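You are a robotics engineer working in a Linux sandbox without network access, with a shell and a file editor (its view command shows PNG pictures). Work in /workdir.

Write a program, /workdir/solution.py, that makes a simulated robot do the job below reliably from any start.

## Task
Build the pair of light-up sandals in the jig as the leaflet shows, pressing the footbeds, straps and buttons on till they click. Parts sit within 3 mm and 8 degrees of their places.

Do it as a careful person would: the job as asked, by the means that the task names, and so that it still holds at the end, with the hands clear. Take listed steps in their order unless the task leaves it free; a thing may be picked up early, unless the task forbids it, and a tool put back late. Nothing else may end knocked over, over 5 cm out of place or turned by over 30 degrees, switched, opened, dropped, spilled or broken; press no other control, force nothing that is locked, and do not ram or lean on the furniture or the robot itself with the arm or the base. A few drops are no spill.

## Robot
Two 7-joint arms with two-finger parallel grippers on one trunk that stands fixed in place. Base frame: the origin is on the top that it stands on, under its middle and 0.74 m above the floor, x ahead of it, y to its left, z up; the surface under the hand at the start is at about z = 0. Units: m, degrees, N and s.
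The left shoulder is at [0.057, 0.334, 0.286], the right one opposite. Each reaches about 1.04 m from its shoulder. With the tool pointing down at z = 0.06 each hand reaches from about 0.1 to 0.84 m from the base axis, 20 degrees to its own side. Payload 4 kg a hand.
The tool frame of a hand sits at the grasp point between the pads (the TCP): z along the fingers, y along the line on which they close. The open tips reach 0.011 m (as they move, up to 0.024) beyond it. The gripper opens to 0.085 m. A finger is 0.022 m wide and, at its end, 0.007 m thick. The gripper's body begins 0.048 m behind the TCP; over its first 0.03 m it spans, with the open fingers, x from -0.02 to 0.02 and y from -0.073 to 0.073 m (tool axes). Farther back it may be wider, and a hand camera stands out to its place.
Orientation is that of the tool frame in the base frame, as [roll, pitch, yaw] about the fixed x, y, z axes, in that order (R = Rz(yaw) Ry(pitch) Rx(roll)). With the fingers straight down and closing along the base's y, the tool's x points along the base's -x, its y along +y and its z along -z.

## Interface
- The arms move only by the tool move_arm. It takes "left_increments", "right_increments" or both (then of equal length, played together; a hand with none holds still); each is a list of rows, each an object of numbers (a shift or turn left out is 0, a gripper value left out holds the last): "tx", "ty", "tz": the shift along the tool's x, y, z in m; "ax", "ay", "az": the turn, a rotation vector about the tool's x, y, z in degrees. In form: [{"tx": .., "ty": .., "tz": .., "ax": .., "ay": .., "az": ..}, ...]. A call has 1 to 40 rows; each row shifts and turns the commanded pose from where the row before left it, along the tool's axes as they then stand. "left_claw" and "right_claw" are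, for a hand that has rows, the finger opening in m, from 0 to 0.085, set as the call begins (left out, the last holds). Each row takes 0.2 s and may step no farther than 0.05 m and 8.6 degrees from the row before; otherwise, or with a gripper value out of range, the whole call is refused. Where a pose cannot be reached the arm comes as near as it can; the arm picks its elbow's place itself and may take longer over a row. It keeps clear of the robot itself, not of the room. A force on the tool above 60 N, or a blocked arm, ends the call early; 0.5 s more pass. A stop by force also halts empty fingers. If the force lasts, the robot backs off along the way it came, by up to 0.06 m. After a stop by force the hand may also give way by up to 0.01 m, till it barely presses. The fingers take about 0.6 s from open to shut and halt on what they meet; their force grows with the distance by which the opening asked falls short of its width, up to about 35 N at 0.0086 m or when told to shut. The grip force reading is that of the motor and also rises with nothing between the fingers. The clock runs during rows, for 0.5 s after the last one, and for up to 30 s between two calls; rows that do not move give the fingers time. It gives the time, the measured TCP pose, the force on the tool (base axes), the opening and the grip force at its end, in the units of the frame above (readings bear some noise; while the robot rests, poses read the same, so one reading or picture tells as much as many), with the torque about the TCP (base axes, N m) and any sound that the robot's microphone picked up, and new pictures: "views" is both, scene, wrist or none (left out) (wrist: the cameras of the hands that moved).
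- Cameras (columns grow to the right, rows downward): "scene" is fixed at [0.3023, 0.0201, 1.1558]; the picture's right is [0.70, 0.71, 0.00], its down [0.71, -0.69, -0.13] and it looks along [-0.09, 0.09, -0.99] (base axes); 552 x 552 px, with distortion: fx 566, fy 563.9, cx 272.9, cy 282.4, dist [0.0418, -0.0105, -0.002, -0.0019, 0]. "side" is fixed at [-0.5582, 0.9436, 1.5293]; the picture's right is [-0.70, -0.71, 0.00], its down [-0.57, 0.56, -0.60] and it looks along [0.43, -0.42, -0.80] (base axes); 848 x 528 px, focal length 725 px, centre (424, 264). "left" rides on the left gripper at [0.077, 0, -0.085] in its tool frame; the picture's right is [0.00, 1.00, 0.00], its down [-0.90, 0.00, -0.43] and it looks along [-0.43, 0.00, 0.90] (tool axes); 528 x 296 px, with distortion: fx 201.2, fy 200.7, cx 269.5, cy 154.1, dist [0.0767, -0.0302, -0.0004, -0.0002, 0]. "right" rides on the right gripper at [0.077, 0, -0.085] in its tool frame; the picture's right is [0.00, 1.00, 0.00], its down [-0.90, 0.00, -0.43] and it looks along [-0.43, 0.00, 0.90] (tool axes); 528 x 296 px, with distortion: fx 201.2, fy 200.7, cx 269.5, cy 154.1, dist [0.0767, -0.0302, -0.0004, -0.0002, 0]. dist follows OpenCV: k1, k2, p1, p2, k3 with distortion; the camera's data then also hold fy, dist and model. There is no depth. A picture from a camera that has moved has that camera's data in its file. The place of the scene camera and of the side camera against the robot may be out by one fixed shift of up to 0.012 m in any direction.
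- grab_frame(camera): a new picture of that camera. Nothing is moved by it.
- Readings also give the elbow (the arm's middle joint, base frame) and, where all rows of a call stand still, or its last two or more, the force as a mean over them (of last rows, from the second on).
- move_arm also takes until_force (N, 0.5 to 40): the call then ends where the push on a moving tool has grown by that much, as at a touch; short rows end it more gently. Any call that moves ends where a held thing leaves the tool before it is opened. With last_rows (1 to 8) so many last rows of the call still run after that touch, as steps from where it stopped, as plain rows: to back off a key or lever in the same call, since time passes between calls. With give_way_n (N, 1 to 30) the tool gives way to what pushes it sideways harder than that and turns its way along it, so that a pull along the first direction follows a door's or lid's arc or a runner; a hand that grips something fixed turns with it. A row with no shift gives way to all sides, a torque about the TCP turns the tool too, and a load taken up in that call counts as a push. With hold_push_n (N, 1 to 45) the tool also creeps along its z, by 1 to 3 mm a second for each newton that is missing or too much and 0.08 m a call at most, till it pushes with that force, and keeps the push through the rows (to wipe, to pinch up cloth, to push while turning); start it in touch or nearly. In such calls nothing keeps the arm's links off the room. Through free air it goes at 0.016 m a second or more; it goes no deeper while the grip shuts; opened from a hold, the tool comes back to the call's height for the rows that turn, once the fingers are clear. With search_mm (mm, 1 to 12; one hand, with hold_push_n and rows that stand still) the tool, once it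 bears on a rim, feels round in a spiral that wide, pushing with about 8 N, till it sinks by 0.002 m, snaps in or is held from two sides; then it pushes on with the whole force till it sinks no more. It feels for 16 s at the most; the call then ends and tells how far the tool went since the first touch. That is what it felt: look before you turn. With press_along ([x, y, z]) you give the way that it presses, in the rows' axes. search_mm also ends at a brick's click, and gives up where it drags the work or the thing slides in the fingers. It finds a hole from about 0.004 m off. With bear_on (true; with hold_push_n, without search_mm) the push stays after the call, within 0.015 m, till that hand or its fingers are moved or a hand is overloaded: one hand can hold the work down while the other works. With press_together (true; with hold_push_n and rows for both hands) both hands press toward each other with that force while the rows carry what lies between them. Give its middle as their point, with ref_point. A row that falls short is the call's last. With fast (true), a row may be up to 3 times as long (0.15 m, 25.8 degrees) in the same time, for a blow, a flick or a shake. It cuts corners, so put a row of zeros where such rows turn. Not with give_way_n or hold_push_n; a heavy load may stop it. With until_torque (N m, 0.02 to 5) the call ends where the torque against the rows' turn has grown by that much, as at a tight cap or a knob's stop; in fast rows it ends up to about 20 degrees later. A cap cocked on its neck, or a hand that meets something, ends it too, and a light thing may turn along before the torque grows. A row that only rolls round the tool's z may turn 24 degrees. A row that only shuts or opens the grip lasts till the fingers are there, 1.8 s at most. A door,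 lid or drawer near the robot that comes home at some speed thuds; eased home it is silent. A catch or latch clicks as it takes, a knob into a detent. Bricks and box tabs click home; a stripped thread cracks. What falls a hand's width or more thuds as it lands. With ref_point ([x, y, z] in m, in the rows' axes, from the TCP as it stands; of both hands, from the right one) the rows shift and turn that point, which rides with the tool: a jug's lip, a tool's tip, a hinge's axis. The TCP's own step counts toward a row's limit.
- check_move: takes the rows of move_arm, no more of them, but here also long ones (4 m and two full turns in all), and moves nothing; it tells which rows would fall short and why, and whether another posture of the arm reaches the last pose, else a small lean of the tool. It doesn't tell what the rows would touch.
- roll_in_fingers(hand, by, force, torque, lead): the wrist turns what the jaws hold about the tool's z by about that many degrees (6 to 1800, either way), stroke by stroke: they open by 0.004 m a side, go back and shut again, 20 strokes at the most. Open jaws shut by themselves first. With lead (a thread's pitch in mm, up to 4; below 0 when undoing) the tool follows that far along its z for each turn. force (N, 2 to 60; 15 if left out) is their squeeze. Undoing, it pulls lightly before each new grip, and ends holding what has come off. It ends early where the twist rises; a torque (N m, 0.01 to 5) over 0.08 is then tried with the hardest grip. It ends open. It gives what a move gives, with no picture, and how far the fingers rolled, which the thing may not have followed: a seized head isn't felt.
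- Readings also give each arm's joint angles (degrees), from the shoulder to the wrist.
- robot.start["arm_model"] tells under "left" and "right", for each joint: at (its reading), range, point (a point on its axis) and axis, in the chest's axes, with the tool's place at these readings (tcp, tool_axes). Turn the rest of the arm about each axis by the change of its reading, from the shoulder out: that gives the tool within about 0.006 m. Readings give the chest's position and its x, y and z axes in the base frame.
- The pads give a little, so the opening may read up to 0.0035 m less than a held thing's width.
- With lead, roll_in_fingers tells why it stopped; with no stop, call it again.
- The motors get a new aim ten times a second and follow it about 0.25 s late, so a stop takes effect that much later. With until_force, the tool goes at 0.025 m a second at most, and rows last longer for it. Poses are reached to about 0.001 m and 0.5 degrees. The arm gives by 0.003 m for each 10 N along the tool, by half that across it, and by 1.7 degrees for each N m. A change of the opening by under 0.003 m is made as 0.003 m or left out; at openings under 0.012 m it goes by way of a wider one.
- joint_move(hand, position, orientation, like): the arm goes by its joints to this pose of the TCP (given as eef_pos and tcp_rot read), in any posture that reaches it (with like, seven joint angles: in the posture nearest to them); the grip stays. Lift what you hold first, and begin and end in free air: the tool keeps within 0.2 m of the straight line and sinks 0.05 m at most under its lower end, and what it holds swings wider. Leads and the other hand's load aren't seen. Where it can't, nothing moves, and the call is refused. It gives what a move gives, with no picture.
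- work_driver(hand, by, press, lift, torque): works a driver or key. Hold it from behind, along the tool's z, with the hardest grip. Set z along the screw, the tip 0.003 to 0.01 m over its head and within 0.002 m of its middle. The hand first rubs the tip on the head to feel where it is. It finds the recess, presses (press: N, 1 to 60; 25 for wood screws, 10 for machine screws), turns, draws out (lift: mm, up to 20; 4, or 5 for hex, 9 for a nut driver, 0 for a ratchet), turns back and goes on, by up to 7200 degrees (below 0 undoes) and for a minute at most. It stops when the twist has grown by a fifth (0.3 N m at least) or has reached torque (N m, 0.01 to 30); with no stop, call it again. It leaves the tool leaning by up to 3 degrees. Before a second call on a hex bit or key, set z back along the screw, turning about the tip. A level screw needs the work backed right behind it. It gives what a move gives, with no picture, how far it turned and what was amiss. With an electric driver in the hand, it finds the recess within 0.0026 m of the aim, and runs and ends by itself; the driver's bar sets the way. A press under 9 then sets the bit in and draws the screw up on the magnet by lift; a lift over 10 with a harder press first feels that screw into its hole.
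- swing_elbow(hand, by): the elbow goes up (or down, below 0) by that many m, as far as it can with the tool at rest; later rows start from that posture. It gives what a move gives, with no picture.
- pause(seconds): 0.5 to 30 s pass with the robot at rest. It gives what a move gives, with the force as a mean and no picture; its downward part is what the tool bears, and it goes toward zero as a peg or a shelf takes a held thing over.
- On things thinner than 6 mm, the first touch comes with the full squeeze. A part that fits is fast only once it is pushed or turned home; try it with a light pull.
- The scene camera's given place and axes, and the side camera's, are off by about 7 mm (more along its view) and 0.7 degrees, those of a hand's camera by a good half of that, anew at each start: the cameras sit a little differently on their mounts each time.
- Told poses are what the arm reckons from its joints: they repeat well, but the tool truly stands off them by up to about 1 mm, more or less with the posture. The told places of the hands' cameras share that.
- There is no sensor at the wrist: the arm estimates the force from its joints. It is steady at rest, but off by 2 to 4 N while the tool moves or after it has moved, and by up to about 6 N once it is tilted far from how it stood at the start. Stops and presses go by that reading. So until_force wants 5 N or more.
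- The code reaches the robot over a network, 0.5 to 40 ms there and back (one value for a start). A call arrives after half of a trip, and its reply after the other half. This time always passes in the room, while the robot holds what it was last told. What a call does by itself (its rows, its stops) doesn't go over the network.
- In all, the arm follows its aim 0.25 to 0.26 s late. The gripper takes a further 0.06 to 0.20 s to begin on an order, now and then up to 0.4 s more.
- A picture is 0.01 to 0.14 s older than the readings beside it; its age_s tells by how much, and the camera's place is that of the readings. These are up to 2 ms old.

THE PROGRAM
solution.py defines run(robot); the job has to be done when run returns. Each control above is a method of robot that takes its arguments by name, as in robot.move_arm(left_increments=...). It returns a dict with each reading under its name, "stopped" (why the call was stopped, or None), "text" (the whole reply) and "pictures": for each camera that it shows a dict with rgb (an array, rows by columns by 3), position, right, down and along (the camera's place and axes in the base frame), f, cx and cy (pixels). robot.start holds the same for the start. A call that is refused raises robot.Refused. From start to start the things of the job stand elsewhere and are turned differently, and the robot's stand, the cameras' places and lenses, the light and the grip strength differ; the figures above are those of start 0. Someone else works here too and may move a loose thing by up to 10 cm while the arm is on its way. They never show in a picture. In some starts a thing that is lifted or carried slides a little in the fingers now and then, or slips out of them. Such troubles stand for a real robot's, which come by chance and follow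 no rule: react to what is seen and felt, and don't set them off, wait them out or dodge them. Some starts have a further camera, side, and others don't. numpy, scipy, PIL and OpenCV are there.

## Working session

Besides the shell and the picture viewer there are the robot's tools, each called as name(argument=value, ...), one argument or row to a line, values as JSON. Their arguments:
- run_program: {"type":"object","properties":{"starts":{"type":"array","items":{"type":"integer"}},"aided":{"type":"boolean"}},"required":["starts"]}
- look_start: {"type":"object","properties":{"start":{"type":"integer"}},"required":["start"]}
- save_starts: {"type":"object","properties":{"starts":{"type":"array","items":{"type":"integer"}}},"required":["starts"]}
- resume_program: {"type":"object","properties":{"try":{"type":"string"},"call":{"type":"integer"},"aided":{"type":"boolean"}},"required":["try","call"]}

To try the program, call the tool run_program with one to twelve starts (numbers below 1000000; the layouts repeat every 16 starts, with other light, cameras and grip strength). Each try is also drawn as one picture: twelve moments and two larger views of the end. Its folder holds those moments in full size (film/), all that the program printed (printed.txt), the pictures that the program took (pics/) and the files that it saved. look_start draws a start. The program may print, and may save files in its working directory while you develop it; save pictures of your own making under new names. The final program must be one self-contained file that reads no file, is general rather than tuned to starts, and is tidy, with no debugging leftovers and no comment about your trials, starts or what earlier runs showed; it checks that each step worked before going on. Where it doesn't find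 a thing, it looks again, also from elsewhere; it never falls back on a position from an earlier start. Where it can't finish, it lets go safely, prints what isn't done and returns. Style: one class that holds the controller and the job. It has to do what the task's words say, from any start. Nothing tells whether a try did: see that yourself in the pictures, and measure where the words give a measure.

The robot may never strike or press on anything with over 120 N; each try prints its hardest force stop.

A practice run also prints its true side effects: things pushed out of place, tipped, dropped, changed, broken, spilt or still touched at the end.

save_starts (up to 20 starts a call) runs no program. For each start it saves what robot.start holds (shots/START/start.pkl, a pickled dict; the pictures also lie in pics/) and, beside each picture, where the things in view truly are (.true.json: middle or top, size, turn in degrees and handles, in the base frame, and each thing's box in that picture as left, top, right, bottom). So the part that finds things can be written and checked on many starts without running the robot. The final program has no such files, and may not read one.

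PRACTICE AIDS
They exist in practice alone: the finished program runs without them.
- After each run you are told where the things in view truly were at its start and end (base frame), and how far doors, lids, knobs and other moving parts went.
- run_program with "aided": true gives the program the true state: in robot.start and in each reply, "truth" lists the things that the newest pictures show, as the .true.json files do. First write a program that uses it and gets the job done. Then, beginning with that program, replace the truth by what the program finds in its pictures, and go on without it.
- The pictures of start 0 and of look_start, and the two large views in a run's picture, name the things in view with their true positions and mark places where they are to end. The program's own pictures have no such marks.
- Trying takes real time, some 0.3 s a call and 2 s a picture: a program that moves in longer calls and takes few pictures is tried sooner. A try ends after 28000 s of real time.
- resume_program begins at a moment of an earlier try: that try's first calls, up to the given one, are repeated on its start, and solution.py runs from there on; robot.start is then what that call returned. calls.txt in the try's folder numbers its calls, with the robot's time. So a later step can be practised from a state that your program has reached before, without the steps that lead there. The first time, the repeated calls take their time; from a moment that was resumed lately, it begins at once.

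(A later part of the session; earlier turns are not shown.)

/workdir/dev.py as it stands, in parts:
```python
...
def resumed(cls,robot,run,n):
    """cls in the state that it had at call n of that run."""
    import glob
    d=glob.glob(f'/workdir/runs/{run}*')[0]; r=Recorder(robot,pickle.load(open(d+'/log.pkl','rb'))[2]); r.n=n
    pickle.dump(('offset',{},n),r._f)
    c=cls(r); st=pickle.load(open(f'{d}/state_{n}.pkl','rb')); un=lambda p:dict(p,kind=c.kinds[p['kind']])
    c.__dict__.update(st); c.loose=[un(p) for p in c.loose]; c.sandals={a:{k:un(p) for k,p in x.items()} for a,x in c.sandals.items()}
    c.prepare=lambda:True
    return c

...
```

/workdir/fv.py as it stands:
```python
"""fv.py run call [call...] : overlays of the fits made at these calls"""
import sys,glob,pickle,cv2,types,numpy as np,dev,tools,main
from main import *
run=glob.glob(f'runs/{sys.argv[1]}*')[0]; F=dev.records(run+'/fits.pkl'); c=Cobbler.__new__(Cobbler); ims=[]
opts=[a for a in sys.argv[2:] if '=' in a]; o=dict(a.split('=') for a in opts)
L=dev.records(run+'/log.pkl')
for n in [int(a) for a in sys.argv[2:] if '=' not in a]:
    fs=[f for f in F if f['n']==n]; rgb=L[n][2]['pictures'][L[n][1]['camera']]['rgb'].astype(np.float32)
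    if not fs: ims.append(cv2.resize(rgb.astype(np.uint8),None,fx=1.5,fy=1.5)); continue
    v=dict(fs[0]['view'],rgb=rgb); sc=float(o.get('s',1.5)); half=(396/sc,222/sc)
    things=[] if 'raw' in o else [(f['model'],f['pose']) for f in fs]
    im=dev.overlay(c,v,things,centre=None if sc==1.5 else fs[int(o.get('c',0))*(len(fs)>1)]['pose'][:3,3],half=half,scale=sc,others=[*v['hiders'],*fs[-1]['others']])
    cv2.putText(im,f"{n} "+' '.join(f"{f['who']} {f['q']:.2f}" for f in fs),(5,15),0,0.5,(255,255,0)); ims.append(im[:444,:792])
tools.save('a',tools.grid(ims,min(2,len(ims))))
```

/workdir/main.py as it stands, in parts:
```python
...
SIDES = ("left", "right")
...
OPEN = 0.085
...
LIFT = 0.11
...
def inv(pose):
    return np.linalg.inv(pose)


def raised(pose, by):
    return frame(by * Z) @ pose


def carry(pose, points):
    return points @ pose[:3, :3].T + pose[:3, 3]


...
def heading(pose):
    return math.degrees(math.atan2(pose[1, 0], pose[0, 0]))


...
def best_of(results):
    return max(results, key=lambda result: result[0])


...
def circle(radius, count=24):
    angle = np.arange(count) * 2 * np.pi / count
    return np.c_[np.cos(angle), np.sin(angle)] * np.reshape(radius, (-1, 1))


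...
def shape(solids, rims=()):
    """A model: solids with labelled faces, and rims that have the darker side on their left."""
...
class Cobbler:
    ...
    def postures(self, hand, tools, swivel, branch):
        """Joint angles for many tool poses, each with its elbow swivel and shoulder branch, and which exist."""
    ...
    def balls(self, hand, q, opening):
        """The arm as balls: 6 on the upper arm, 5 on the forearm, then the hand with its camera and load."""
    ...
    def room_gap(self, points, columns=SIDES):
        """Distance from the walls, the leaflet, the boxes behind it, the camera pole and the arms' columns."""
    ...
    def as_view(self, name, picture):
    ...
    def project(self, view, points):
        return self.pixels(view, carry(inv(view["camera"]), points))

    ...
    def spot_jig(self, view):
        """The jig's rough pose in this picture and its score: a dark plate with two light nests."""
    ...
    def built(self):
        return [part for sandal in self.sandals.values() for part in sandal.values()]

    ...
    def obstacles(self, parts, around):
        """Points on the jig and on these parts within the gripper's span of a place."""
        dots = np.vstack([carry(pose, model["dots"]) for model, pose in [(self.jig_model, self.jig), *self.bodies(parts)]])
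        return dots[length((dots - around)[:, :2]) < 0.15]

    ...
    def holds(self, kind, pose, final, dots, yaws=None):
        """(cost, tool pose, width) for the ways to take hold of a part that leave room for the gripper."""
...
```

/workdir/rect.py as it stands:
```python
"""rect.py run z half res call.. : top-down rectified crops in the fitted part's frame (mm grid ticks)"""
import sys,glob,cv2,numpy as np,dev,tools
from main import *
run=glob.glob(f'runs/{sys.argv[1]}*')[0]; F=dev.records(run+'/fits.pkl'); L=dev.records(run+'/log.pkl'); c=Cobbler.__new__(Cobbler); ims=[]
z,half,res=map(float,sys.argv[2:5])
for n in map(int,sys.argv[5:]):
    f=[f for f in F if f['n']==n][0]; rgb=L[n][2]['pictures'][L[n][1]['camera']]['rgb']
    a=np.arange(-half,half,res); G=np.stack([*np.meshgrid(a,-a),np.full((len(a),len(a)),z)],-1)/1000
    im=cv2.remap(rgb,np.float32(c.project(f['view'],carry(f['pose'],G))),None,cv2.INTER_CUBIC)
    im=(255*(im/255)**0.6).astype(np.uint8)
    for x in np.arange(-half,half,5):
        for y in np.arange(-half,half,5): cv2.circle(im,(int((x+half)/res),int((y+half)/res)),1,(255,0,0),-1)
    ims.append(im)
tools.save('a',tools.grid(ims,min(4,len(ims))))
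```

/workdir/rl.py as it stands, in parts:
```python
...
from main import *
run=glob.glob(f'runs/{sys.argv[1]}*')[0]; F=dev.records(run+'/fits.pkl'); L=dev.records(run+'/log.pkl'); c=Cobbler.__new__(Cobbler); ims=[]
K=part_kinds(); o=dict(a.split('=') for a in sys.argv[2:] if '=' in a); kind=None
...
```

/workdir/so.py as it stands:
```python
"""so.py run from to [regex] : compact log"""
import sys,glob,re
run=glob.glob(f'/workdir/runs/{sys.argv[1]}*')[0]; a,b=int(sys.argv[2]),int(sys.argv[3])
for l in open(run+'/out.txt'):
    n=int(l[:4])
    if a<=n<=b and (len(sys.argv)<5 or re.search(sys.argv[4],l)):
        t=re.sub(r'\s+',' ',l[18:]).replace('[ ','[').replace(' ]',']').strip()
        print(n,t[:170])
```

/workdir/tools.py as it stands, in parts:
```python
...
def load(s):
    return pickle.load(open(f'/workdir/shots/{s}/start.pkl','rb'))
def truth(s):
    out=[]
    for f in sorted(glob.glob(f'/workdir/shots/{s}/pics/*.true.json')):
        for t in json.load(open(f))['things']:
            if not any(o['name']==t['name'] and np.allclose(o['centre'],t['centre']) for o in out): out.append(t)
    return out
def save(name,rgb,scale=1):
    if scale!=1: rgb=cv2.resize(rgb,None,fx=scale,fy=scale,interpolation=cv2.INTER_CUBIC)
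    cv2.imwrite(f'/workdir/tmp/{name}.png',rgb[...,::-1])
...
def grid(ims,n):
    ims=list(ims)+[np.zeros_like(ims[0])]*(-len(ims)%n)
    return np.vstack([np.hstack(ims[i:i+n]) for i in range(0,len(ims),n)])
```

run_program(
  starts=[0,1,2],
)

```text
start 0: the program ran to its end; ended at 675 s after 437 calls; force stops 0; side effects: none; picture: runs/016_start0/film.png
truly, at the start (base frame, m): left outsole middle [0.219, 0.353, 0.009], turned -96.0 degrees; light module middle [0.244, 0.709, 0.004], turned -136.0 degrees; arch shank middle [0.336, 0.633, 0.004], turned -110.0 degrees; ball cushion middle [0.079, 0.432, 0.004], turned -171.0 degrees; right outsole middle [0.334, 0.018, 0.009], turned -98.0 degrees; light module middle [0.378, -0.252, 0.004], turned -174.0 degrees; arch shank middle [0.331, -0.254, 0.004], turned -91.0 degrees; ball cushion middle [0.098, -0.084, 0.004], turned 46.0 degrees; left footbed middle [0.271, -0.118, 0.005], turned -94.0 degrees; toe strap middle [0.116, 0.641, 0.025], turned -154.0 degrees; flower button middle [0.387, 0.501, 0.005], turned -124.0 degrees; instep strap middle [0.418, 0.196, 0.03], turned -137.0 degrees; round button middle [0.449, 0.099, 0.005], turned -141.0 degrees; heel strap middle [0.432, 0.434, 0.023], turned -68.0 degrees; right footbed middle [0.268, 0.486, 0.005], turned -61.0 degrees; toe strap middle [0.509, -0.094, 0.025], turned 177.0 degrees
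truly, at the end (base frame, m): left outsole middle [0.276, 0.223, 0.019], turned -90.0 degrees; light module middle [0.221, 0.223, 0.019], turned -90.0 degrees; arch shank middle [0.266, 0.223, 0.019], turned -89.0 degrees; ball cushion middle [0.317, 0.223, 0.019], turned 84.0 degrees; right outsole middle [0.276, 0.117, 0.019], turned -90.0 degrees; light module middle [0.221, 0.117, 0.019], turned -90.0 degrees; arch shank middle [0.266, 0.117, 0.019], turned -90.0 degrees; left footbed middle [0.276, 0.223, 0.029], turned -90.0 degrees; toe strap middle [0.315, 0.224, 0.044], turned 90.0 degrees; flower button middle [0.387, 0.501, 0.005], turned -124.0 degrees; instep strap middle [0.418, 0.196, 0.03], turned -137.0 degrees; round button middle [0.449, 0.099, 0.005], turned -141.0 degrees; heel strap middle [0.432, 0.434, 0.023], turned -68.0 degrees; right footbed middle [0.276, 0.117, 0.029], turned -90.0 degrees; toe strap middle [0.509, -0.094, 0.025], turned 177.0 degrees; flower button middle [0.234, -0.329, 0.005], turned 114.0 degrees
[375 s] #208 arch shank for the right sandal: it isn't where it was
[652 s] #419 toe strap for the right sandal: no hand can get at it
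[655 s] #421 toe strap for the right sandal: no hand can get at it
[658 s] #423 toe strap for the right sandal: no hand can get at it
[660 s] #425 toe strap for the right sandal: no hand can get at it
[662 s] #427 toe strap for the right sandal: no hand can get at it
[665 s] #429 toe strap for the right sandal: no hand can get at it
[667 s] #431 toe strap for the right sandal: no hand can get at it
[670 s] #433 toe strap for the right sandal: no hand can get at it
[672 s] #435 toe strap for the right sandal: no hand can get at it
[675 s] #437 toe strap for the right sandal: no hand can get at it
gave up
refusals 0 real 680

start 1: the program ran to its end; ended at 833 s after 318 calls; force stops 0; side effects: none; picture: runs/016_start1/film.png
truly, at the start (base frame, m): left outsole middle [0.272, 0.24, 0.009], turned -92.0 degrees; light module middle [0.092, 0.41, 0.004], turned -144.0 degrees; arch shank middle [0.248, 0.574, 0.004], turned -110.0 degrees; ball cushion middle [0.009, 0.466, 0.004], turned -24.0 degrees; right outsole middle [0.316, -0.083, 0.009], turned -91.0 degrees; light module middle [0.266, -0.425, 0.004], turned -28.0 degrees; arch shank middle [0.168, -0.404, 0.004], turned -49.0 degrees; ball cushion middle [0.493, -0.369, 0.004], turned 133.0 degrees; left footbed middle [0.216, -0.212, 0.005], turned -123.0 degrees; toe strap middle [0.116, 0.585, 0.025], turned 108.0 degrees; flower button middle [0.195, 0.435, 0.005], turned -122.0 degrees; instep strap middle [0.417, 0.279, 0.03], turned 43.0 degrees; round button middle [0.212, 0.508, 0.005], turned -42.0 degrees; heel strap middle [0.333, 0.498, 0.023], turned -97.0 degrees; right footbed middle [0.345, 0.384, 0.005], turned -89.0 degrees; toe strap middle [0.187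, -0.495, 0.025], turned -164.0 degrees
truly, at the end (base frame, m): left outsole middle [0.276, 0.123, 0.019], turned -90.0 degrees; light module middle [0.221, 0.123, 0.019], turned -92.0 degrees; arch shank middle [0.248, 0.574, 0.004], turned -110.0 degrees; ball cushion middle [0.009, 0.466, 0.004], turned -24.0 degrees; right outsole middle [0.276, 0.017, 0.019], turned -90.0 degrees; light module middle [0.287, -0.449, 0.01], turned 70.0 degrees; arch shank middle [0.168, -0.404, 0.004], turned -49.0 degrees; ball cushion middle [0.493, -0.369, 0.004], turned 133.0 degrees; left footbed middle [0.216, -0.212, 0.005], turned -123.0 degrees; toe strap middle [0.116, 0.585, 0.025], turned 108.0 degrees; flower button middle [0.195, 0.435, 0.005], turned -122.0 degrees; instep strap middle [0.417, 0.279, 0.03], turned 43.0 degrees; round button middle [0.212, 0.508, 0.005], turned -42.0 degrees; heel strap middle [0.333, 0.498, 0.023], turned -97.0 degrees; right footbed middle [0.345, 0.384, 0.005], turned -89.0 degrees; toe strap middle [0.187, -0.495, 0.025], turned -164.0 degrees
[294 s] #154 light module for the right sandal: it slipped out of the fingers
[342 s] #171 light module for the right sandal: it isn't where it was
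[362 s] #182 light module for the right sandal: it isn't where it was
[452 s] #209 light module for the right sandal: it isn't where it was
[497 s] #222 light module for the right sandal: it isn't where it was
[833 s] #318 not done: light module of the right sandal, arch shank of the left sandal, arch shank of the right sandal, ball cushion of the lef
refusals 1 real 666

start 2: the program ran to its end; ended at 500 s after 221 calls; force stops 0; side effects: none; picture: runs/016_start2/film.png
truly, at the start (base frame, m): left outsole middle [0.221, 0.24, 0.009], turned -84.0 degrees; light module middle [0.016, 0.403, 0.004], turned -157.0 degrees; arch shank middle [0.263, 0.512, 0.004], turned -122.0 degrees; ball cushion middle [0.062, 0.566, 0.004], turned 129.0 degrees; right outsole middle [0.158, -0.094, 0.009], turned -116.0 degrees; light module middle [-0.004, -0.133, 0.004], turned -159.0 degrees; arch shank middle [0.189, -0.346, 0.004], turned -57.0 degrees; ball cushion middle [-0.006, -0.215, 0.004], turned 157.0 degrees; left footbed middle [0.208, -0.242, 0.005], turned -94.0 degrees; toe strap middle [0.396, 0.301, 0.025], turned 108.0 degrees; flower button middle [0.362, 0.193, 0.005], turned -51.0 degrees; instep strap middle [0.248, 0.582, 0.03], turned 123.0 degrees; round button middle [0.261, 0.454, 0.005], turned -20.0 degrees; heel strap middle [0.366, 0.507, 0.023], turned -32.0 degrees; right footbed middle [0.216, 0.389, 0.005], turned -98.0 degrees; toe strap middle [0.35, -0.255, 0.025], turned -6.0 degrees
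truly, at the end (base frame, m): left outsole middle [0.276, 0.123, 0.019], turned -91.0 degrees; light module middle [0.22, 0.123, 0.019], turned 89.0 degrees; arch shank middle [0.263, 0.512, 0.004], turned -122.0 degrees; ball cushion middle [0.062, 0.566, 0.004], turned 129.0 degrees; right outsole middle [0.277, 0.017, 0.019], turned -90.0 degrees; light module middle [-0.004, -0.133, 0.004], turned -159.0 degrees; arch shank middle [0.189, -0.346, 0.004], turned -57.0 degrees; ball cushion middle [-0.006, -0.215, 0.004], turned 157.0 degrees; left footbed middle [0.208, -0.242, 0.005], turned -94.0 degrees; toe strap middle [0.396, 0.301, 0.025], turned 108.0 degrees; flower button middle [0.362, 0.193, 0.005], turned -51.0 degrees; instep strap middle [0.248, 0.582, 0.03], turned 123.0 degrees; round button middle [0.261, 0.454, 0.005], turned -20.0 degrees; heel strap middle [0.366, 0.507, 0.023], turned -32.0 degrees; right footbed middle [0.216, 0.389, 0.005], turned -98.0 degrees; toe strap middle [0.35, -0.255, 0.025], turned -6.0 degrees
[362 s] #161 light module for the right sandal: it isn't where it was
[380 s] #167 light module for the right sandal: it isn't where it was
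[397 s] #173 light module for the right sandal: it isn't where it was
[412 s] #179 light module for the right sandal: it isn't where it was
[420 s] #185 light module for the right sandal: it isn't where it was
[432 s] #191 light module for the right sandal: it isn't where it was
[447 s] #197 light module for the right sandal: it isn't where it was
[465 s] #203 light module for the right sandal: it isn't where it was
[473 s] #209 light module for the right sandal: it isn't where it was
[488 s] #215 light module for the right sandal: it isn't where it was
[500 s] #221 light module for the right sandal: it isn't where it was
gave up
refusals 0 real 405
```

```bash
cd /workdir; sed -i 's/run=glob.glob(f.\/workdir\/runs\/{sys.argv\[1\]}\*.)\[0\]/run=__import__("dev").rundir(sys.argv[1])/' so.py; sed -i "s/run=glob.glob(f'runs\/{sys.argv\[1\]}\*')\[0\]/run=dev.rundir(sys.argv[1])/" fv.py rect.py rl.py; cat >> dev.py <<'EOF'

def rundir(key):
    import glob
    a,_,b=key.partition('_')
    return glob.glob(f'/workdir/runs/{int(a):03d}_start{b or "*"}')[0]
EOF
sed -i "s/d=glob.glob(f'\/workdir\/runs\/{run}\*')\[0\]/d=rundir(run)/" dev.py
python3 so.py 16_1 138 225 | cut -c1-200
```

```text
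138 sink l z49.6 err [0.08 0.49 0.01] F [1.0, -0.1, -0.4] w20.0 g 26.7
139 let_go l z50.9 err [0.58 0.19 1.31] F [1.8, -0.6, 3.3] w26.0 g 0.0
140 let_go l z65.0 err [-0.12 -0.01 0.41] F [1.2, 0.3, -0.4] w26.0 g 0.1
141 rise l z133.2 err [-0.02 0.19 -0.38] F [1.4, 0.3, 0.4] w26.0 g 0.1
142 fit see_support q0.83 d [-0.12 0.07 -0.] [0. 0. -0.4] at [276.89 122.8 10.48] -90.5
142 fit inspect q0.90 d [-0.2 0.56 0.] [-0. -0. -1.41] at [220.85 123.49 15.49] -91.9
142 > install ==== right light module
142 > pick [271.22 -428.4] 149 worth -0.15
142 > travel left [274.44 -423.03 136.04] yaw 59 lean 36
144 pick l z136.0 err [-0.24 0.33 -0.04] F [2.0, -0.4, -0.4] w84.8 g 0.1
146 pick l z43.8 err [0.03 0.08 -0.19] F [0.7, -1.0, 0.3] w26.0 g 0.0
147 fit pick q0.11 d [0.24 -4.76 -0.] [0. 0. -6.39] at [268.38 -421.41 -0.] 146.7
148 pick l z135.8 err [-0.17 0.08 -0.24] F [1.6, -0.1, 0.3] w26.0 g 0.1
150 pick l z44.5 err [0.33 0.18 0.51] F [1.2, -0.8, -0.6] w26.0 g 0.0
151 pick l z26.5 err [0.13 -0.02 0.46] F [1.9, -0.8, 0.9] w26.0 g 0.2
152 grasp l z26.7 err [0.23 -0.02 0.66] F [1.2, -0.3, 1.1] w20.0 g 29.1
153 pick l z36.6 err [-0.57 -0.02 0.56] F [1.9, -1.4, -0.8] w20.0 g 29.3
154 pick l z136.0 err [0. 0. 0.] F [2.6, -1.6, 0.4] w8.4 g 0.0 {'stopped': 'stopped in row 7 (left hand): the held thing left the tool; the commanded pose is now the measured
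154 NOTE light module for the right sandal: it slipped out of the fingers
155 let_go l z136.0 err [0. 0. 0.] F [2.6, -1.8, 0.3] w26.4 g 0.0
156 let_go l z150.9 err [-0.5 0.2 -0.1] F [0.6, -0.5, -0.2] w26.4 g 0.0
156 > search
156 > travel right [270.57 -411.02 195.86] yaw 30 lean 0
156 > travel left [304.6 444.01 450.] yaw -155 lean 0
162 > search
162 > travel right [450.56 -410.7 195.87] yaw -30 lean 0
164 > search
164 > travel right [167.39 -382.81 188.74] yaw -150 lean 15
166 > search
166 > travel right [361.75 -260. 195.78] yaw -30 lean 0
168 > pick [280.69 -456.14] 54 worth 0.01
168 > travel right [280.69 -456.14 138.02] yaw -36 lean 0
170 pick r z138.1 err [0.01 -0.16 0.08] F [-1.0, 1.2, 0.1] w85.2 g 0.1
171 fit look_again q0.16 d [0.02 3.51 0.] [-0. -0. -18.67] at [277.86 -454.06 0.] 35.3
171 NOTE light module for the right sandal: it isn't where it was
172 let_go r z138.1 err [0.01 -0.16 0.08] F [-1.2, 1.2, 0.1] w85.2 g 0.0
173 let_go r z153.4 err [0.11 0.34 0.38] F [-0.6, 0.0, -1.3] w85.2 g 0.1
173 > search
173 > travel right [272.71 -438.64 195.88] yaw -120 lean 0
176 > search
176 > travel right [393.82 -411.1 195.87] yaw 180 lean 0
178 > search
178 > travel right [196.68 -473.05 188.79] yaw -150 lean 15
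180 > pick [293.48 -446.43] 98 worth 0.03
180 > travel right [293.48 -446.43 138.02] yaw -172 lean 0
182 fit look_again q0.15 d [-1.57 1.6 -0.] [-0. -0. -0.35] at [292.13 -448.22 -0.] 98.1
182 NOTE light module for the right sandal: it isn't where it was
183 let_go r z137.9 err [-0.38 -0.17 -0.12] F [0.1, -0.5, -0.4] w85.2 g 0.1
184 let_go r z153.4 err [0.02 -0.37 0.38] F [0.2, -0.4, -0.3] w85.2 g 0.0
184 > search
184 > travel right [303.58 -440.39 195.88] yaw 180 lean 0
186 > search
186 > travel right [180.1 -439.44 195.87] yaw 0 lean 0
189 > search
189 > travel right [392.07 -409.36 195.87] yaw -90 lean 0
192 > search
192 > travel right [371.22 276.01 184.26] yaw -150 lean 20
195 > search
195 > travel right [0.63 -201.74 184.56] yaw 120 lean 20
198 > search
198 > travel left [491.61 578.16 195.31] yaw 180 lean 0
198 > travel right [329.9 -330.1 450.] yaw 180 lean 0
201 > search
201 > travel left [420.38 -235.05 184.6] yaw 120 lean 20
205 > pick [285.43 -458.71] 57 worth 0.01
205 > travel right [285.43 -458.71 138.02] yaw -33 lean 0
205 > travel left [304.6 444.01 450.] yaw -155 lean 0
209 fit look_again q0.07 d [1.26 1.39 0.] [-0. -0. -26.1] at [284.93 -456.9 -0.] 31.3
209 NOTE light module for the right sandal: it isn't where it was
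210 let_go r z138.1 err [0.37 -0.49 0.08] F [0.5, 0.2, 1.6] w85.2 g 0.1
211 let_go r z153.4 err [-0.33 0.11 0.38] F [0.2, -0.6, 0.2] w85.2 g 0.2
211 > search
211 > travel right [270.33 -441.02 195.88] yaw 30 lean 0
213 > search
213 > travel right [423.58 -410.46 195.87] yaw -150 lean 0
216 > search
216 > travel right [151.85 -440.95 195.87] yaw 90 lean 0
219 > pick [288.81 -455.89] 55 worth 0.02
219 > travel right [288.81 -455.89 138.02] yaw -35 lean 0
222 fit look_again q0.20 d [-0.59 2.25 -0.] [-0. -0. -0.99] at [286.63 -455.09 0.] 54.0
222 NOTE light module for the right sandal: it isn't where it was
223 let_go r z137.8 err [-0.51 -0.01 -0.22] F [-0.6, 0.3, -0.2] w85.2 g 0.1
224 let_go r z153.3 err [-0.61 -0.01 0.28] F [-0.5, -0.4, -1.1] w85.2 g 0.0
224 > search
224 > travel right [302.71 -438.88 195.88] yaw -120 lean 0
```

```bash
cd /workdir; python3 so.py 16_2 150 175 | cut -c1-160; python3 so.py 16_0 200 215 | cut -c1-160;  python3 so.py 16_0 410 422 | cut -c1-160; python3 fv.py 16_2 161 167 173 179 s=1.5
```

```text
150 enter l z55.5 err [-0.75 0.56 -0.62] F [1.9, 0.7, 0.1] w20.0 g 34.4
151 sink l z54.5 err [0.19 -0.1 -0.02] F [1.1, 0.3, 0.5] w20.0 g 34.2
152 sink l z53.0 err [-0.83 0.44 0.08] F [0.4, 0.6, 0.0] w20.0 g 33.9
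153 sink l z51.4 err [-0.48 0.26 0.08] F [1.2, -0.1, -0.3] w20.0 g 34.4
154 sink l z49.2 err [-0.35 -0.06 -0.52] F [1.0, 0.0, -0.1] w20.0 g 33.4
155 let_go l z49.1 err [-0.45 0.04 -0.62] F [1.1, 0.0, -0.2] w25.5 g 0.0
156 let_go l z64.6 err [0.25 0.44 -0.12] F [0.5, 1.2, 0.1] w26.1 g 0.1
157 rise l z133.9 err [-0.05 0.04 0.08] F [0.5, 1.2, 0.0] w26.1 g 0.0
158 fit see_support q0.76 d [-0.57 -0.2 -0.02] [0. -0. -0.24] at [275.72 123.2 10.8] -90.6
158 fit inspect q0.83 d [0.01 1. -0.] [0. 0. 0.15] at [220.12 123.77 15.78] -90.4
158 > install ==== right light module
158 > pick [-11.08 -139.02] 20 worth -0.19
158 > travel left [-11.08 -139.02 138.02] yaw -70 lean 0
160 pick l z137.7 err [-0.32 -0.18 -0.32] F [0.6, 1.0, 1.0] w85.3 g 0.1
161 fit look_again q0.13 d [5.19 1.31 0.] [0. 0. 7.14] at [-6.63 -136.05 0.] 26.8
161 NOTE light module for the right sandal: it isn't where it was
162 let_go l z137.7 err [-0.32 -0.18 -0.32] F [0.6, 1.1, 1.0] w85.3 g 0.1
163 let_go l z153.5 err [-0.32 -0.38 0.48] F [1.4, -0.7, -1.0] w85.3 g 0.1
163 > search
163 > travel left [3.27 -139.68 196.33] yaw 60 lean 0
165 > pick [-3.93 -132.97] 21 worth 0.31
165 > travel left [-3.93 -132.97 138.02] yaw -69 lean 0
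167 fit look_again q0.18 d [0.06 -0.32 0.] [0. 0. 0.3] at [-3.76 -133.25 -0.] 21.3
167 NOTE light module for the right sandal: it isn't where it was
168 let_go l z137.8 err [-0.37 0.07 -0.22] F [0.6, 0.7, -0.2] w85.3 g 0.1
169 let_go l z152.8 err [-0.07 -0.13 -0.22] F [0.3, 1.4, -2.1] w85.3 g 0.0
169 > search
169 > travel left [3.27 -139.68 196.33] yaw 60 lean 0
171 > pick [-3.83 -132.77] 21 worth 0.32
171 > travel left [-3.83 -132.77 138.02] yaw -69 lean 0
173 fit look_again q0.20 d [-0.8 -0.32 0.] [0. 0. 0.2] at [-4.47 -133.36 -0.] 21.3
173 NOTE light module for the right sandal: it isn't where it was
174 let_go l z138.0 err [0.23 -0.13 -0.02] F [-0.8, -0.1, -1.0] w85.3 g 0.0
175 let_go l z153.6 err [0.13 0.17 0.58] F [-0.7, -0.2, -1.7] w85.3 g 0.0
175 > search
175 > travel left [2.64 -139.04 196.33] yaw 30 lean 0
200 rise r z133.8 err [-0.11 -0.06 0.24] F [-1.3, 0.0, 0.1] w17.7 g 0.1
201 fit see_support q0.98 d [0.12 0.24 -0.04] [0. 0. 0.08] at [275.75 222.1 11.23] -90.0
201 fit inspect q0.00 d [0. 0. -0.] [0. -0. 0.] at [264.64 222.11 16.22] -90.0
201 > install ==== right arch shank
201 > pick [329.09 -255.79] 89 worth 0.05
201 > travel right [329.09 -255.79 138.2] yaw -1 lean 0
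203 pick r z138.3 err [-0.09 -0.11 0.1] F [-0.8, 0.7, 0.3] w85.2 g 0.1
205 pick r z48.6 err [-0.34 -0.49 -0.2] F [-0.9, 0.2, 0.6] w18.3 g 0.1
206 fit pick q0.19 d [-1.38 -2.67 -0.] [0. -0. 4.76] at [332.28 -256.03 -0.] 93.9
207 pick r z138.3 err [0.06 0.11 0.1] F [-0.6, 0.2, 0.2] w18.3 g 0.0
208 fit look_again q0.00 d [-0. 0. 0.] [0. 0. -0.] at [329.64 -254.61 -0.] 89.1
208 NOTE arch shank for the right sandal: it isn't where it was
209 let_go r z138.1 err [-0.04 0.01 -0.1] F [-0.6, 0.2, 0.2] w18.3 g 0.0
210 let_go r z153.7 err [-0.44 -0.09 0.5] F [-0.1, 0.7, -0.2] w18.3 g 0.1
210 > pick [385.63 -311.39] 96 worth 0.07
210 > travel right [385.63 -311.39 138.2] yaw 6 lean 0
212 pick r z137.8 err [0.27 0.09 -0.4] F [-0.9, 1.5, 0.7] w85.2 g 0.0
214 pick r z48.4 err [0.05 -0.25 -0.4] F [-0.4, -0.2, -0.5] w18.3 g 0.1
215 fit pick q0.43 d [0.58 0.79 -0.] [-0. -0. -3.35] at [384.36 -312.67 -0.] 86.6
410 push l z75.7 err [0.14 -0.21 1.11] F [-2.3, -0.2, 2.4] w22.5 g 31.4
411 push l z75.5 err [0.34 -0.31 2.91] F [-3.1, 0.2, 7.7] w22.5 g 32.2
412 push l z75.4 err [0.54 -0.31 4.81] F [-3.9, 0.6, 13.1] w22.5 g 31.1
413 push l z75.3 err [0.64 -0.31 6.71] F [-3.9, -0.1, 18.8] w22.5 g 32.1
414 push l z74.5 err [0.34 -0.31 7.91] F [-5.3, -0.6, 21.4] w22.5 g 31.2 {'heard': 'snap'}
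415 push l z74.7 err [0.24 -0.21 0.7] F [-2.1, -1.2, 2.4] w22.5 g 31.4
416 let_go l z74.3 err [-0.36 0.19 0.3] F [-1.7, -0.2, -0.7] w29.7 g 0.1
417 let_go l z89.1 err [-0.16 0.19 0.1] F [-2.4, -0.1, -1.3] w29.7 g 0.1
418 rise l z133.3 err [-0.06 -0.41 0.17] F [-3.2, -0.5, -0.7] w29.1 g 0.1
419 fit see_support q0.92 d [-0.89 0.4 -0.11] [0. 0. 0.11] at [275.2 223.45 10.02] -89.8
419 fit inspect q0.90 d [1.11 -0.08 0.04] [-0. -0. -0.03] at [314.52 222.47 18.] -89.9
419 > install ==== right toe strap
419 > pick [510.29 -94.51] -3 worth 0.56
419 NOTE toe strap for the right sandal: no hand can get at it
420 let_go l z133.1 err [-0.16 -0.41 -0.03] F [-3.2, -0.5, -0.7] w29.1 g 0.1
421 let_go l z148.4 err [0.04 -0.01 0.27] F [-1.0, -0.1, -1.5] w29.7 g 0.1
421 > pick [510.29 -94.51] -3 worth 0.56
421 NOTE toe strap for the right sandal: no hand can get at it
422 let_go l z148.0 err [-0.26 -0.01 -0.13] F [-1.0, -0.1, -1.4] w29.7 g 0.1
```

View /workdir/tmp/a.png

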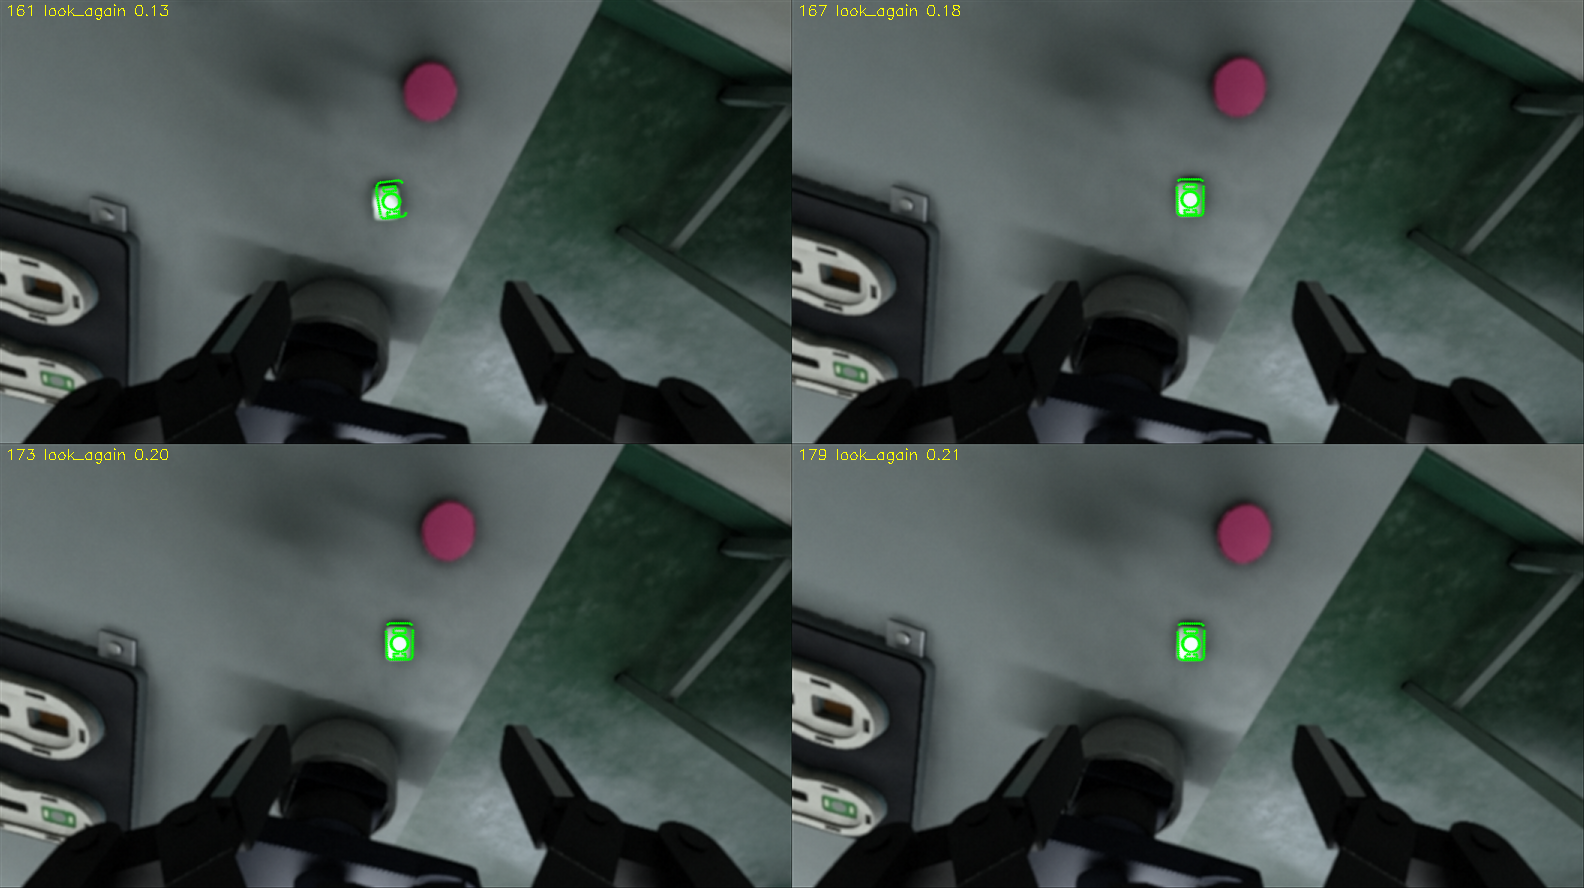

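```bash
cd /workdir; cat >> dev.py <<'EOF'

def offline(run,n,cls=None):
    """A Cobbler in the state of call n of that run, without a robot."""
    import main
    d=rundir(run); start=pickle.load(open(d+'/log.pkl','rb'))[2]
    c=(cls or main.Cobbler)(types.SimpleNamespace(start=start)); st=pickle.load(open(f'{d}/state_{n}.pkl','rb')); un=lambda p:dict(p,kind=c.kinds[p['kind']])
    arms=c.arms; c.__dict__.update(st); c.arms=arms; c.loose=[un(p) for p in c.loose]; c.sandals={a:{k:un(p) for k,p in x.items()} for a,x in c.sandals.items()}
    return c
EOF
cat > tmp/t.py <<'EOF'
import dev,numpy as np
from main import *
c=dev.offline('16_0',419)
for p in c.loose: print(p['kind']['name'],carry(inv(c.jig),p['pose'][:3,3])[:2]*1e3,round(heading(p['pose'])),round(p['worth'],2))
part=[p for p in c.loose if p['kind']['name']=='toe strap'][0]
dots=c.obstacles([o for o in c.loose+c.built() if o is not part],part['pose'][:3,3])
for final in (True,False):
  for cost,tool,w in c.holds(part['kind'],part['pose'],final,dots):
    out=[]
    for h in SIDES:
        for T in (raised(tool,LIFT),tool):
            q,ok=c.postures(h,T[None],np.zeros(1),np.ones(1)); ce,r=c.balls(h,q,OPEN); g=c.room_gap(ce[0,9:])-r[9:]
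            out.append((bool(ok[0]),round(g.min()*1e3),int(g.argmin())))
    print(final,round(cost,2),round(heading(tool)),round(np.degrees(np.arccos(-tool[2,2]))),w,out,np.degrees(q[0]).round())
EOF
PYTHONPATH=. python3 tmp/t.py
```

```text
Traceback (most recent call last):
  File "/workdir/tmp/t.py", line 1, in <module>
    import dev,numpy as np
  File "/workdir/dev.py", line 35, in <module>
    import types, cv2
ModuleNotFoundError: No module named 'cv2'
```

View /workdir/start0/pics/000_side.png

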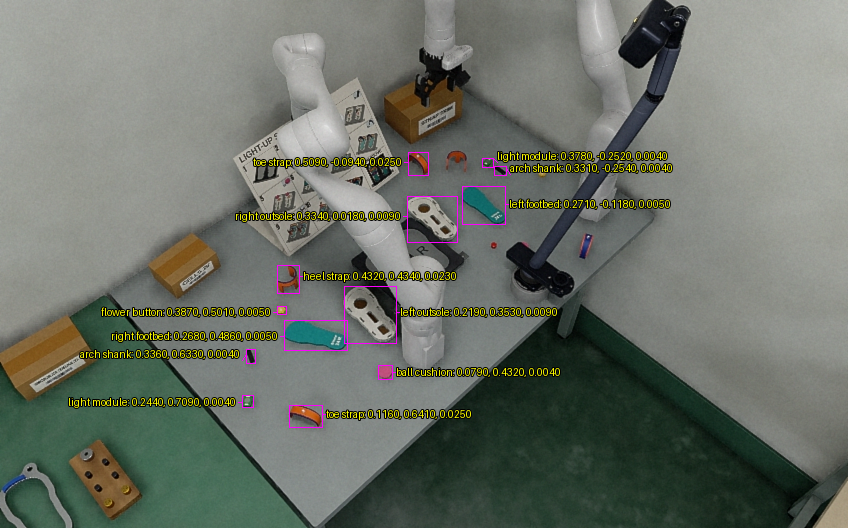

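```bash
cd /workdir; cat > py <<'EOF'
#!/bin/sh
PYTHONPATH=/workdir:$PYTHONPATH exec python3 "$@"
EOF
chmod +x py; ./py tmp/t.py
```

```text
flower button [-333.47  113.8 ] -3 0.4
arch shank [-115.76 -191.89] 97 -0.22
instep strap [-24.94 144.44] 43 0.44
toe strap [266.3  233.25] -3 0.56
heel strap [349.23 153.36] 36 0.45
round button [ 72.36 172.93] 0 0.63
round button [ 203.21 -121.51] 0 0.57
flower button [501.99 -44.99] -7 0.56
True 0.0 177 0 0.0238 [(True, 29, 16), (True, -19, 16), (True, 29, 16), (True, -19, 16)] [ 27.  44.   0.  92.   0.  44. 150.]
True 0.0 -3 0 0.0238 [(True, -1, 6), (True, -19, 12), (True, -1, 6), (True, -19, 12)] [ 27.  44.   0.  93.  -0.  44. -30.]
False 0.0 177 0 0.0238 [(True, 29, 16), (True, -19, 16), (True, 29, 16), (True, -19, 16)] [ 27.  44.   0.  92.   0.  44. 150.]
False 0.5 177 18 0.0238 [(True, -7, 8), (True, -25, 4), (True, -7, 8), (True, -25, 4)] [ 23.  54.  -0.  73.  -8.  70. 158.]
False 0.5 177 18 0.0238 [(True, 30, 16), (True, -19, 16), (True, 30, 16), (True, -19, 16)] [ 34.  38.   0. 109.  32.  21. 114.]
False 1.0 177 36 0.0238 [(False, -18, 8), (False, -48, 1), (True, -22, 4), (True, -49, 14)] [ 19.  69.   0.  46. -13.  99. 160.]
False 1.01 177 36 0.0238 [(True, 35, 16), (True, -13, 16), (True, 35, 16), (True, -13, 16)] [ 43.  40.   0. 124. 112.  27.  26.]
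False 0.0 -3 0 0.0238 [(True, -1, 6), (True, -19, 12), (True, -1, 6), (True, -19, 12)] [ 27.  44.   0.  93.  -0.  44. -30.]
False 0.5 -3 18 0.0238 [(True, 28, 6), (True, -19, 12), (True, 28, 6), (True, -19, 12)] [ 34.  38.  -0. 109.  32.  20. -65.]
False 0.5 -3 18 0.0238 [(True, -13, 9), (True, -31, 6), (True, -13, 9), (True, -31, 6)] [ 23.  54.  -0.  73.  -8.  70. -22.]
False 1.01 -3 36 0.0238 [(True, 35, 12), (True, -13, 12), (True, 35, 12), (True, -13, 12)] [  43.   40.   -0.  124.  112.   27. -154.]
False 1.0 -3 36 0.0238 [(False, -36, 9), (False, -48, 9), (True, -25, 9), (True, -68, 6)] [ 19.  69.  -0.  46. -13.  99. -20.]
False 0.0 -93 0 0.0715 [(True, -4, 10), (True, -15, 5), (True, -4, 10), (True, -15, 5)] [  27.   47.   -0.   93.    0.   40. -120.]
False 0.5 -93 18 0.0715 [(True, -14, 10), (True, -21, 10), (True, -14, 10), (True, -21, 10)] [  36.   53.   -0.   81.   17.   58. -139.]
False 0.56 -93 18 0.0715 [(True, 6, 12), (True, 4, 10), (True, 6, 12), (True, 4, 10)] [ 18.  45.  -0. 102. -34.  31. -81.]
False 1.0 -93 36 0.0715 [(True, -19, 11), (True, -42, 10), (True, -19, 11), (True, -42, 10)] [  42.   63.   -0.   65.   25.   79. -146.]
False 0.0 87 0 0.0715 [(True, -4, 14), (True, -15, 5), (True, -4, 14), (True, -15, 5)] [27. 47. -0. 93. -0. 40. 60.]
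False 0.56 87 18 0.0715 [(True, 6, 16), (True, 4, 14), (True, 6, 16), (True, 4, 14)] [ 18.  45.  -0. 102. -34.  31.  99.]
False 0.5 87 18 0.0715 [(True, -14, 14), (True, -21, 14), (True, -14, 14), (True, -21, 14)] [36. 53. -0. 81. 16. 58. 41.]
False 1.0 87 36 0.0715 [(True, -19, 15), (True, -42, 14), (True, -19, 15), (True, -42, 14)] [42. 63. -0. 65. 25. 80. 34.]
```

```bash
cd /workdir; ls shots; ls shots/3 shots/3/pics; cat tools.py | head -30; python3 -c "
import json;d=json.load(open('shots/3/pics/000_scene.true.json'));print(str(d)[:600])"
```

```text
0
1
10
11
12
13
14
15
2
3
4
5
6
7
8
9
shots/3:
pics
start.pkl

shots/3/pics:
000_left.json
000_left.png
000_left.true.json
000_right.json
000_right.png
000_right.true.json
000_scene.json
000_scene.png
000_scene.true.json
000_side.json
000_side.png
000_side.true.json
import pickle, json, numpy as np, cv2, glob
def load(s):
    return pickle.load(open(f'/workdir/shots/{s}/start.pkl','rb'))
def truth(s):
    out=[]
    for f in sorted(glob.glob(f'/workdir/shots/{s}/pics/*.true.json')):
        for t in json.load(open(f))['things']:
            if not any(o['name']==t['name'] and np.allclose(o['centre'],t['centre']) for o in out): out.append(t)
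    return out
def save(name,rgb,scale=1):
    if scale!=1: rgb=cv2.resize(rgb,None,fx=scale,fy=scale,interpolation=cv2.INTER_CUBIC)
    cv2.imwrite(f'/workdir/tmp/{name}.png',rgb[...,::-1])
def ray(p,uv):
    K=np.array([[p['f'],0,p['cx']],[0,p.get('fy',p['f']),p['cy']],[0,0,1.]])
    n=cv2.undistortPoints(np.array(uv,float).reshape(-1,1,2),K,np.array(p.get('dist',np.zeros(5)),float)).reshape(-1,2)
    return n[:,:1]*p['right']+n[:,1:]*p['down']+p['along']
def onplane(p,uv,z=0):
    d=ray(p,uv); return p['position']+d*((z-p['position'][2])/d[:,2])[:,None]
def tri(obs):
    A=np.zeros((3,3));b=np.zeros(3)
    for p,uv in obs:
        d=ray(p,uv)[0];d/=np.linalg.norm(d);M=np.eye(3)-np.outer(d,d);A+=M;b+=M@p['position']
    return np.linalg.solve(A,b)
def project(p,X):
    d=np.asarray(X,float)-p['position']; z=d@p['along']; x=d@p['right']/z; y=d@p['down']/z
    k=p.get('dist',np.zeros(5)); r=x*x+y*y; g=1+k[0]*r+k[1]*r*r+k[4]*r**3
    u=x*g+2*k[2]*x*y+k[3]*(r+2*x*x); v=y*g+k[2]*(r+2*y*y)+2*k[3]*x*y
    bad=(z<=0)|(r>2.6)
    return np.where(bad[...,None],-1e4,np.stack([p['cx']+p['f']*u,p['cy']+p.get('fy',p['f'])*v],-1))
def rectify(p,x0,x1,y0,y1,res,z=0):
{'time_s': 0.0, 'things': [{'name': 'left outsole', 'centre': [0.22, 0.098, 0.009], 'size': [0.078, 0.174, 0.018], 'yaw': -91.0, 'tilt': 0, 'foot_top_z': [0.0, 0.018], 'box': [192, 258, 224, 321]}, {'name': 'light module', 'centre': [0.343, 0.029, 0.004], 'size': [0.02, 0.027, 0.009], 'yaw': -167.0, 'tilt': 0, 'foot_top_z': [0.0, 0.009], 'box': [223, 239, 234, 249]}, {'name': 'arch shank', 'centre': [0.079, 0.256, 0.004], 'size': [0.012, 0.038, 0.009], 'yaw': -124.0, 'tilt': 0, 'foot_top_z': [0.0, 0.009], 'box': [150, 343, 160, 358]}, {'name': 'ball cushion', 'centre': [0.457, 0.208, 0.004], '
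```

```bash
cd /workdir; cat > tmp/t.py <<'EOF'
import dev,tools,types,numpy as np,cv2
from main import *
ims=[]
for s in range(16):
    st=tools.load(s); c=Cobbler(types.SimpleNamespace(start=st))
    views=[c.as_view(n,p) for n,p in st['pictures'].items()]
    sc,jig=best_of([c.spot_jig(v) for v in views]); c.jig=jig
    v=[v for v in views if v['name']=='scene'][0]
    xs=np.arange(-0.66,0.66,0.0033); ys=np.arange(0.62,0.0,-0.0033); G=np.stack([*np.meshgrid(xs,ys),np.zeros((len(ys),len(xs)))],-1)
    im=cv2.remap(v['rgb'],np.float32(c.project(v,carry(jig,G))),None,cv2.INTER_LINEAR).clip(0,255).astype(np.uint8)
    P=lambda x,y:(int((x+0.66)/0.0033),int((0.62-y)/0.0033))
    cv2.line(im,P(-.25,.2),P(.25,.2),(255,0,0)); cv2.line(im,P(-.6,.31),P(.6,.31),(255,255,0))
    for t in tools.truth(s):
        p=carry(inv(jig),np.array(t['centre'])); cv2.circle(im,P(*p[:2]),2,(0,255,0),-1)
    cv2.putText(im,f'{s} {sc:.2f} {heading(jig):.0f}',(3,14),0,0.5,(255,255,0)); ims.append(im)
tools.save('a',tools.grid(ims,4))
EOF
./py tmp/t.py
```

```text
(no output)
```

View /workdir/tmp/a.png

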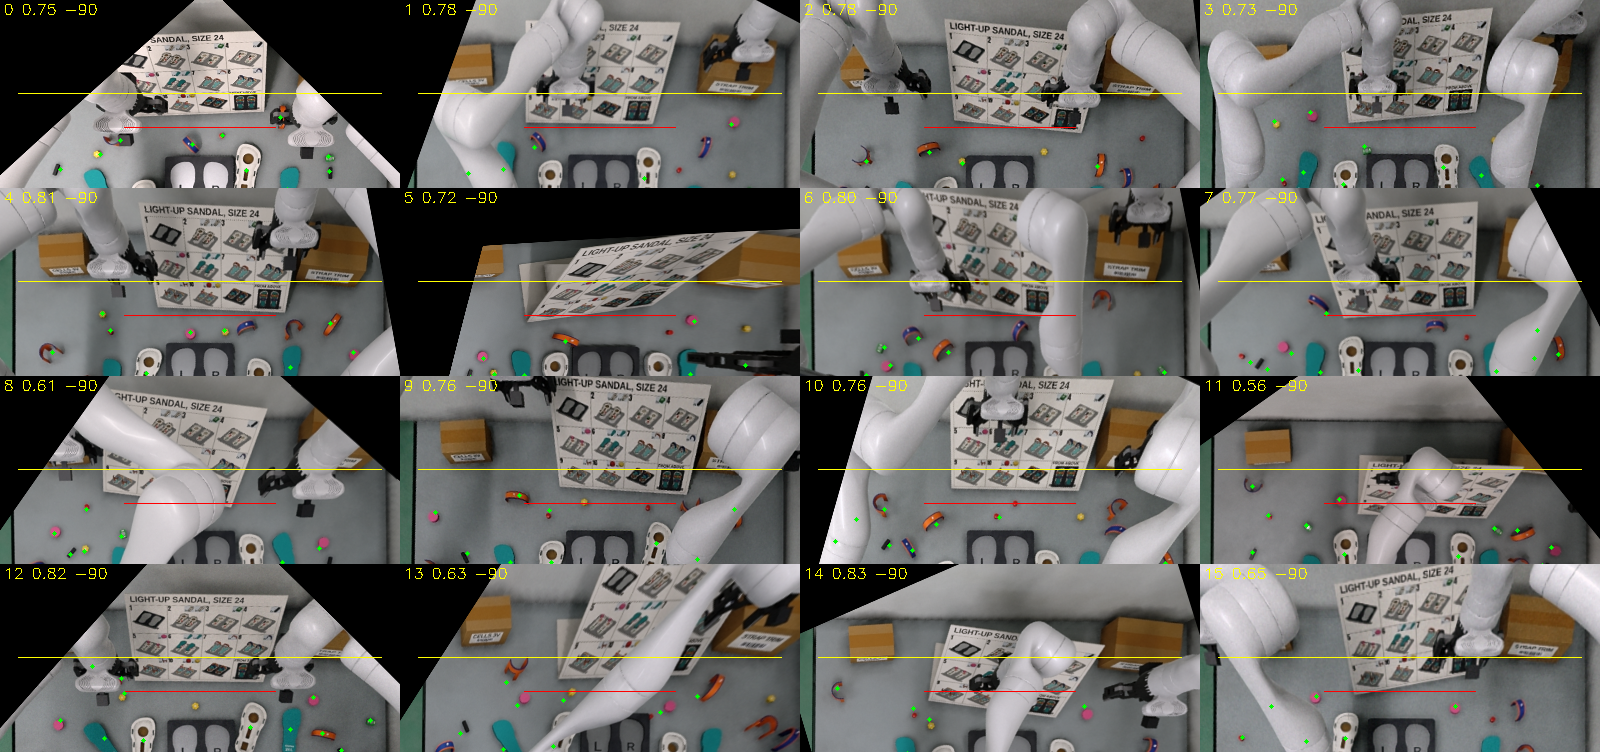

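```bash
cd /workdir; cat > tmp/t.py <<'EOF'
import dev,tools,types,numpy as np,cv2
ims=[]
for s in (11,14,5):
    st=tools.load(s)
    for n in ('scene','side'):
        if n in st['pictures']:
            p=st['pictures'][n]; print(s,n,p['position'],p['along']); im=np.zeros((552,848,3),np.uint8); a=p['rgb'][:552,:848]; im[:a.shape[0],:a.shape[1]]=a; ims.append(im)
tools.save('a',tools.grid(ims,2))
EOF
./py tmp/t.py
```

```text
11 scene [0.5  0.25 1.53] [-0.14 -0.1  -0.99]
11 side [-0.31  0.99  0.93] [ 0.46 -0.63 -0.63]
14 scene [0.15 0.5  1.51] [ 0.09 -0.29 -0.95]
14 side [-0.1  -0.07  1.18] [ 0.31  0.06 -0.95]
5 scene [0.42 0.6  0.79] [-0.16 -0.62 -0.77]
5 side [-0.6   0.55  1.01] [ 0.63 -0.44 -0.65]
```

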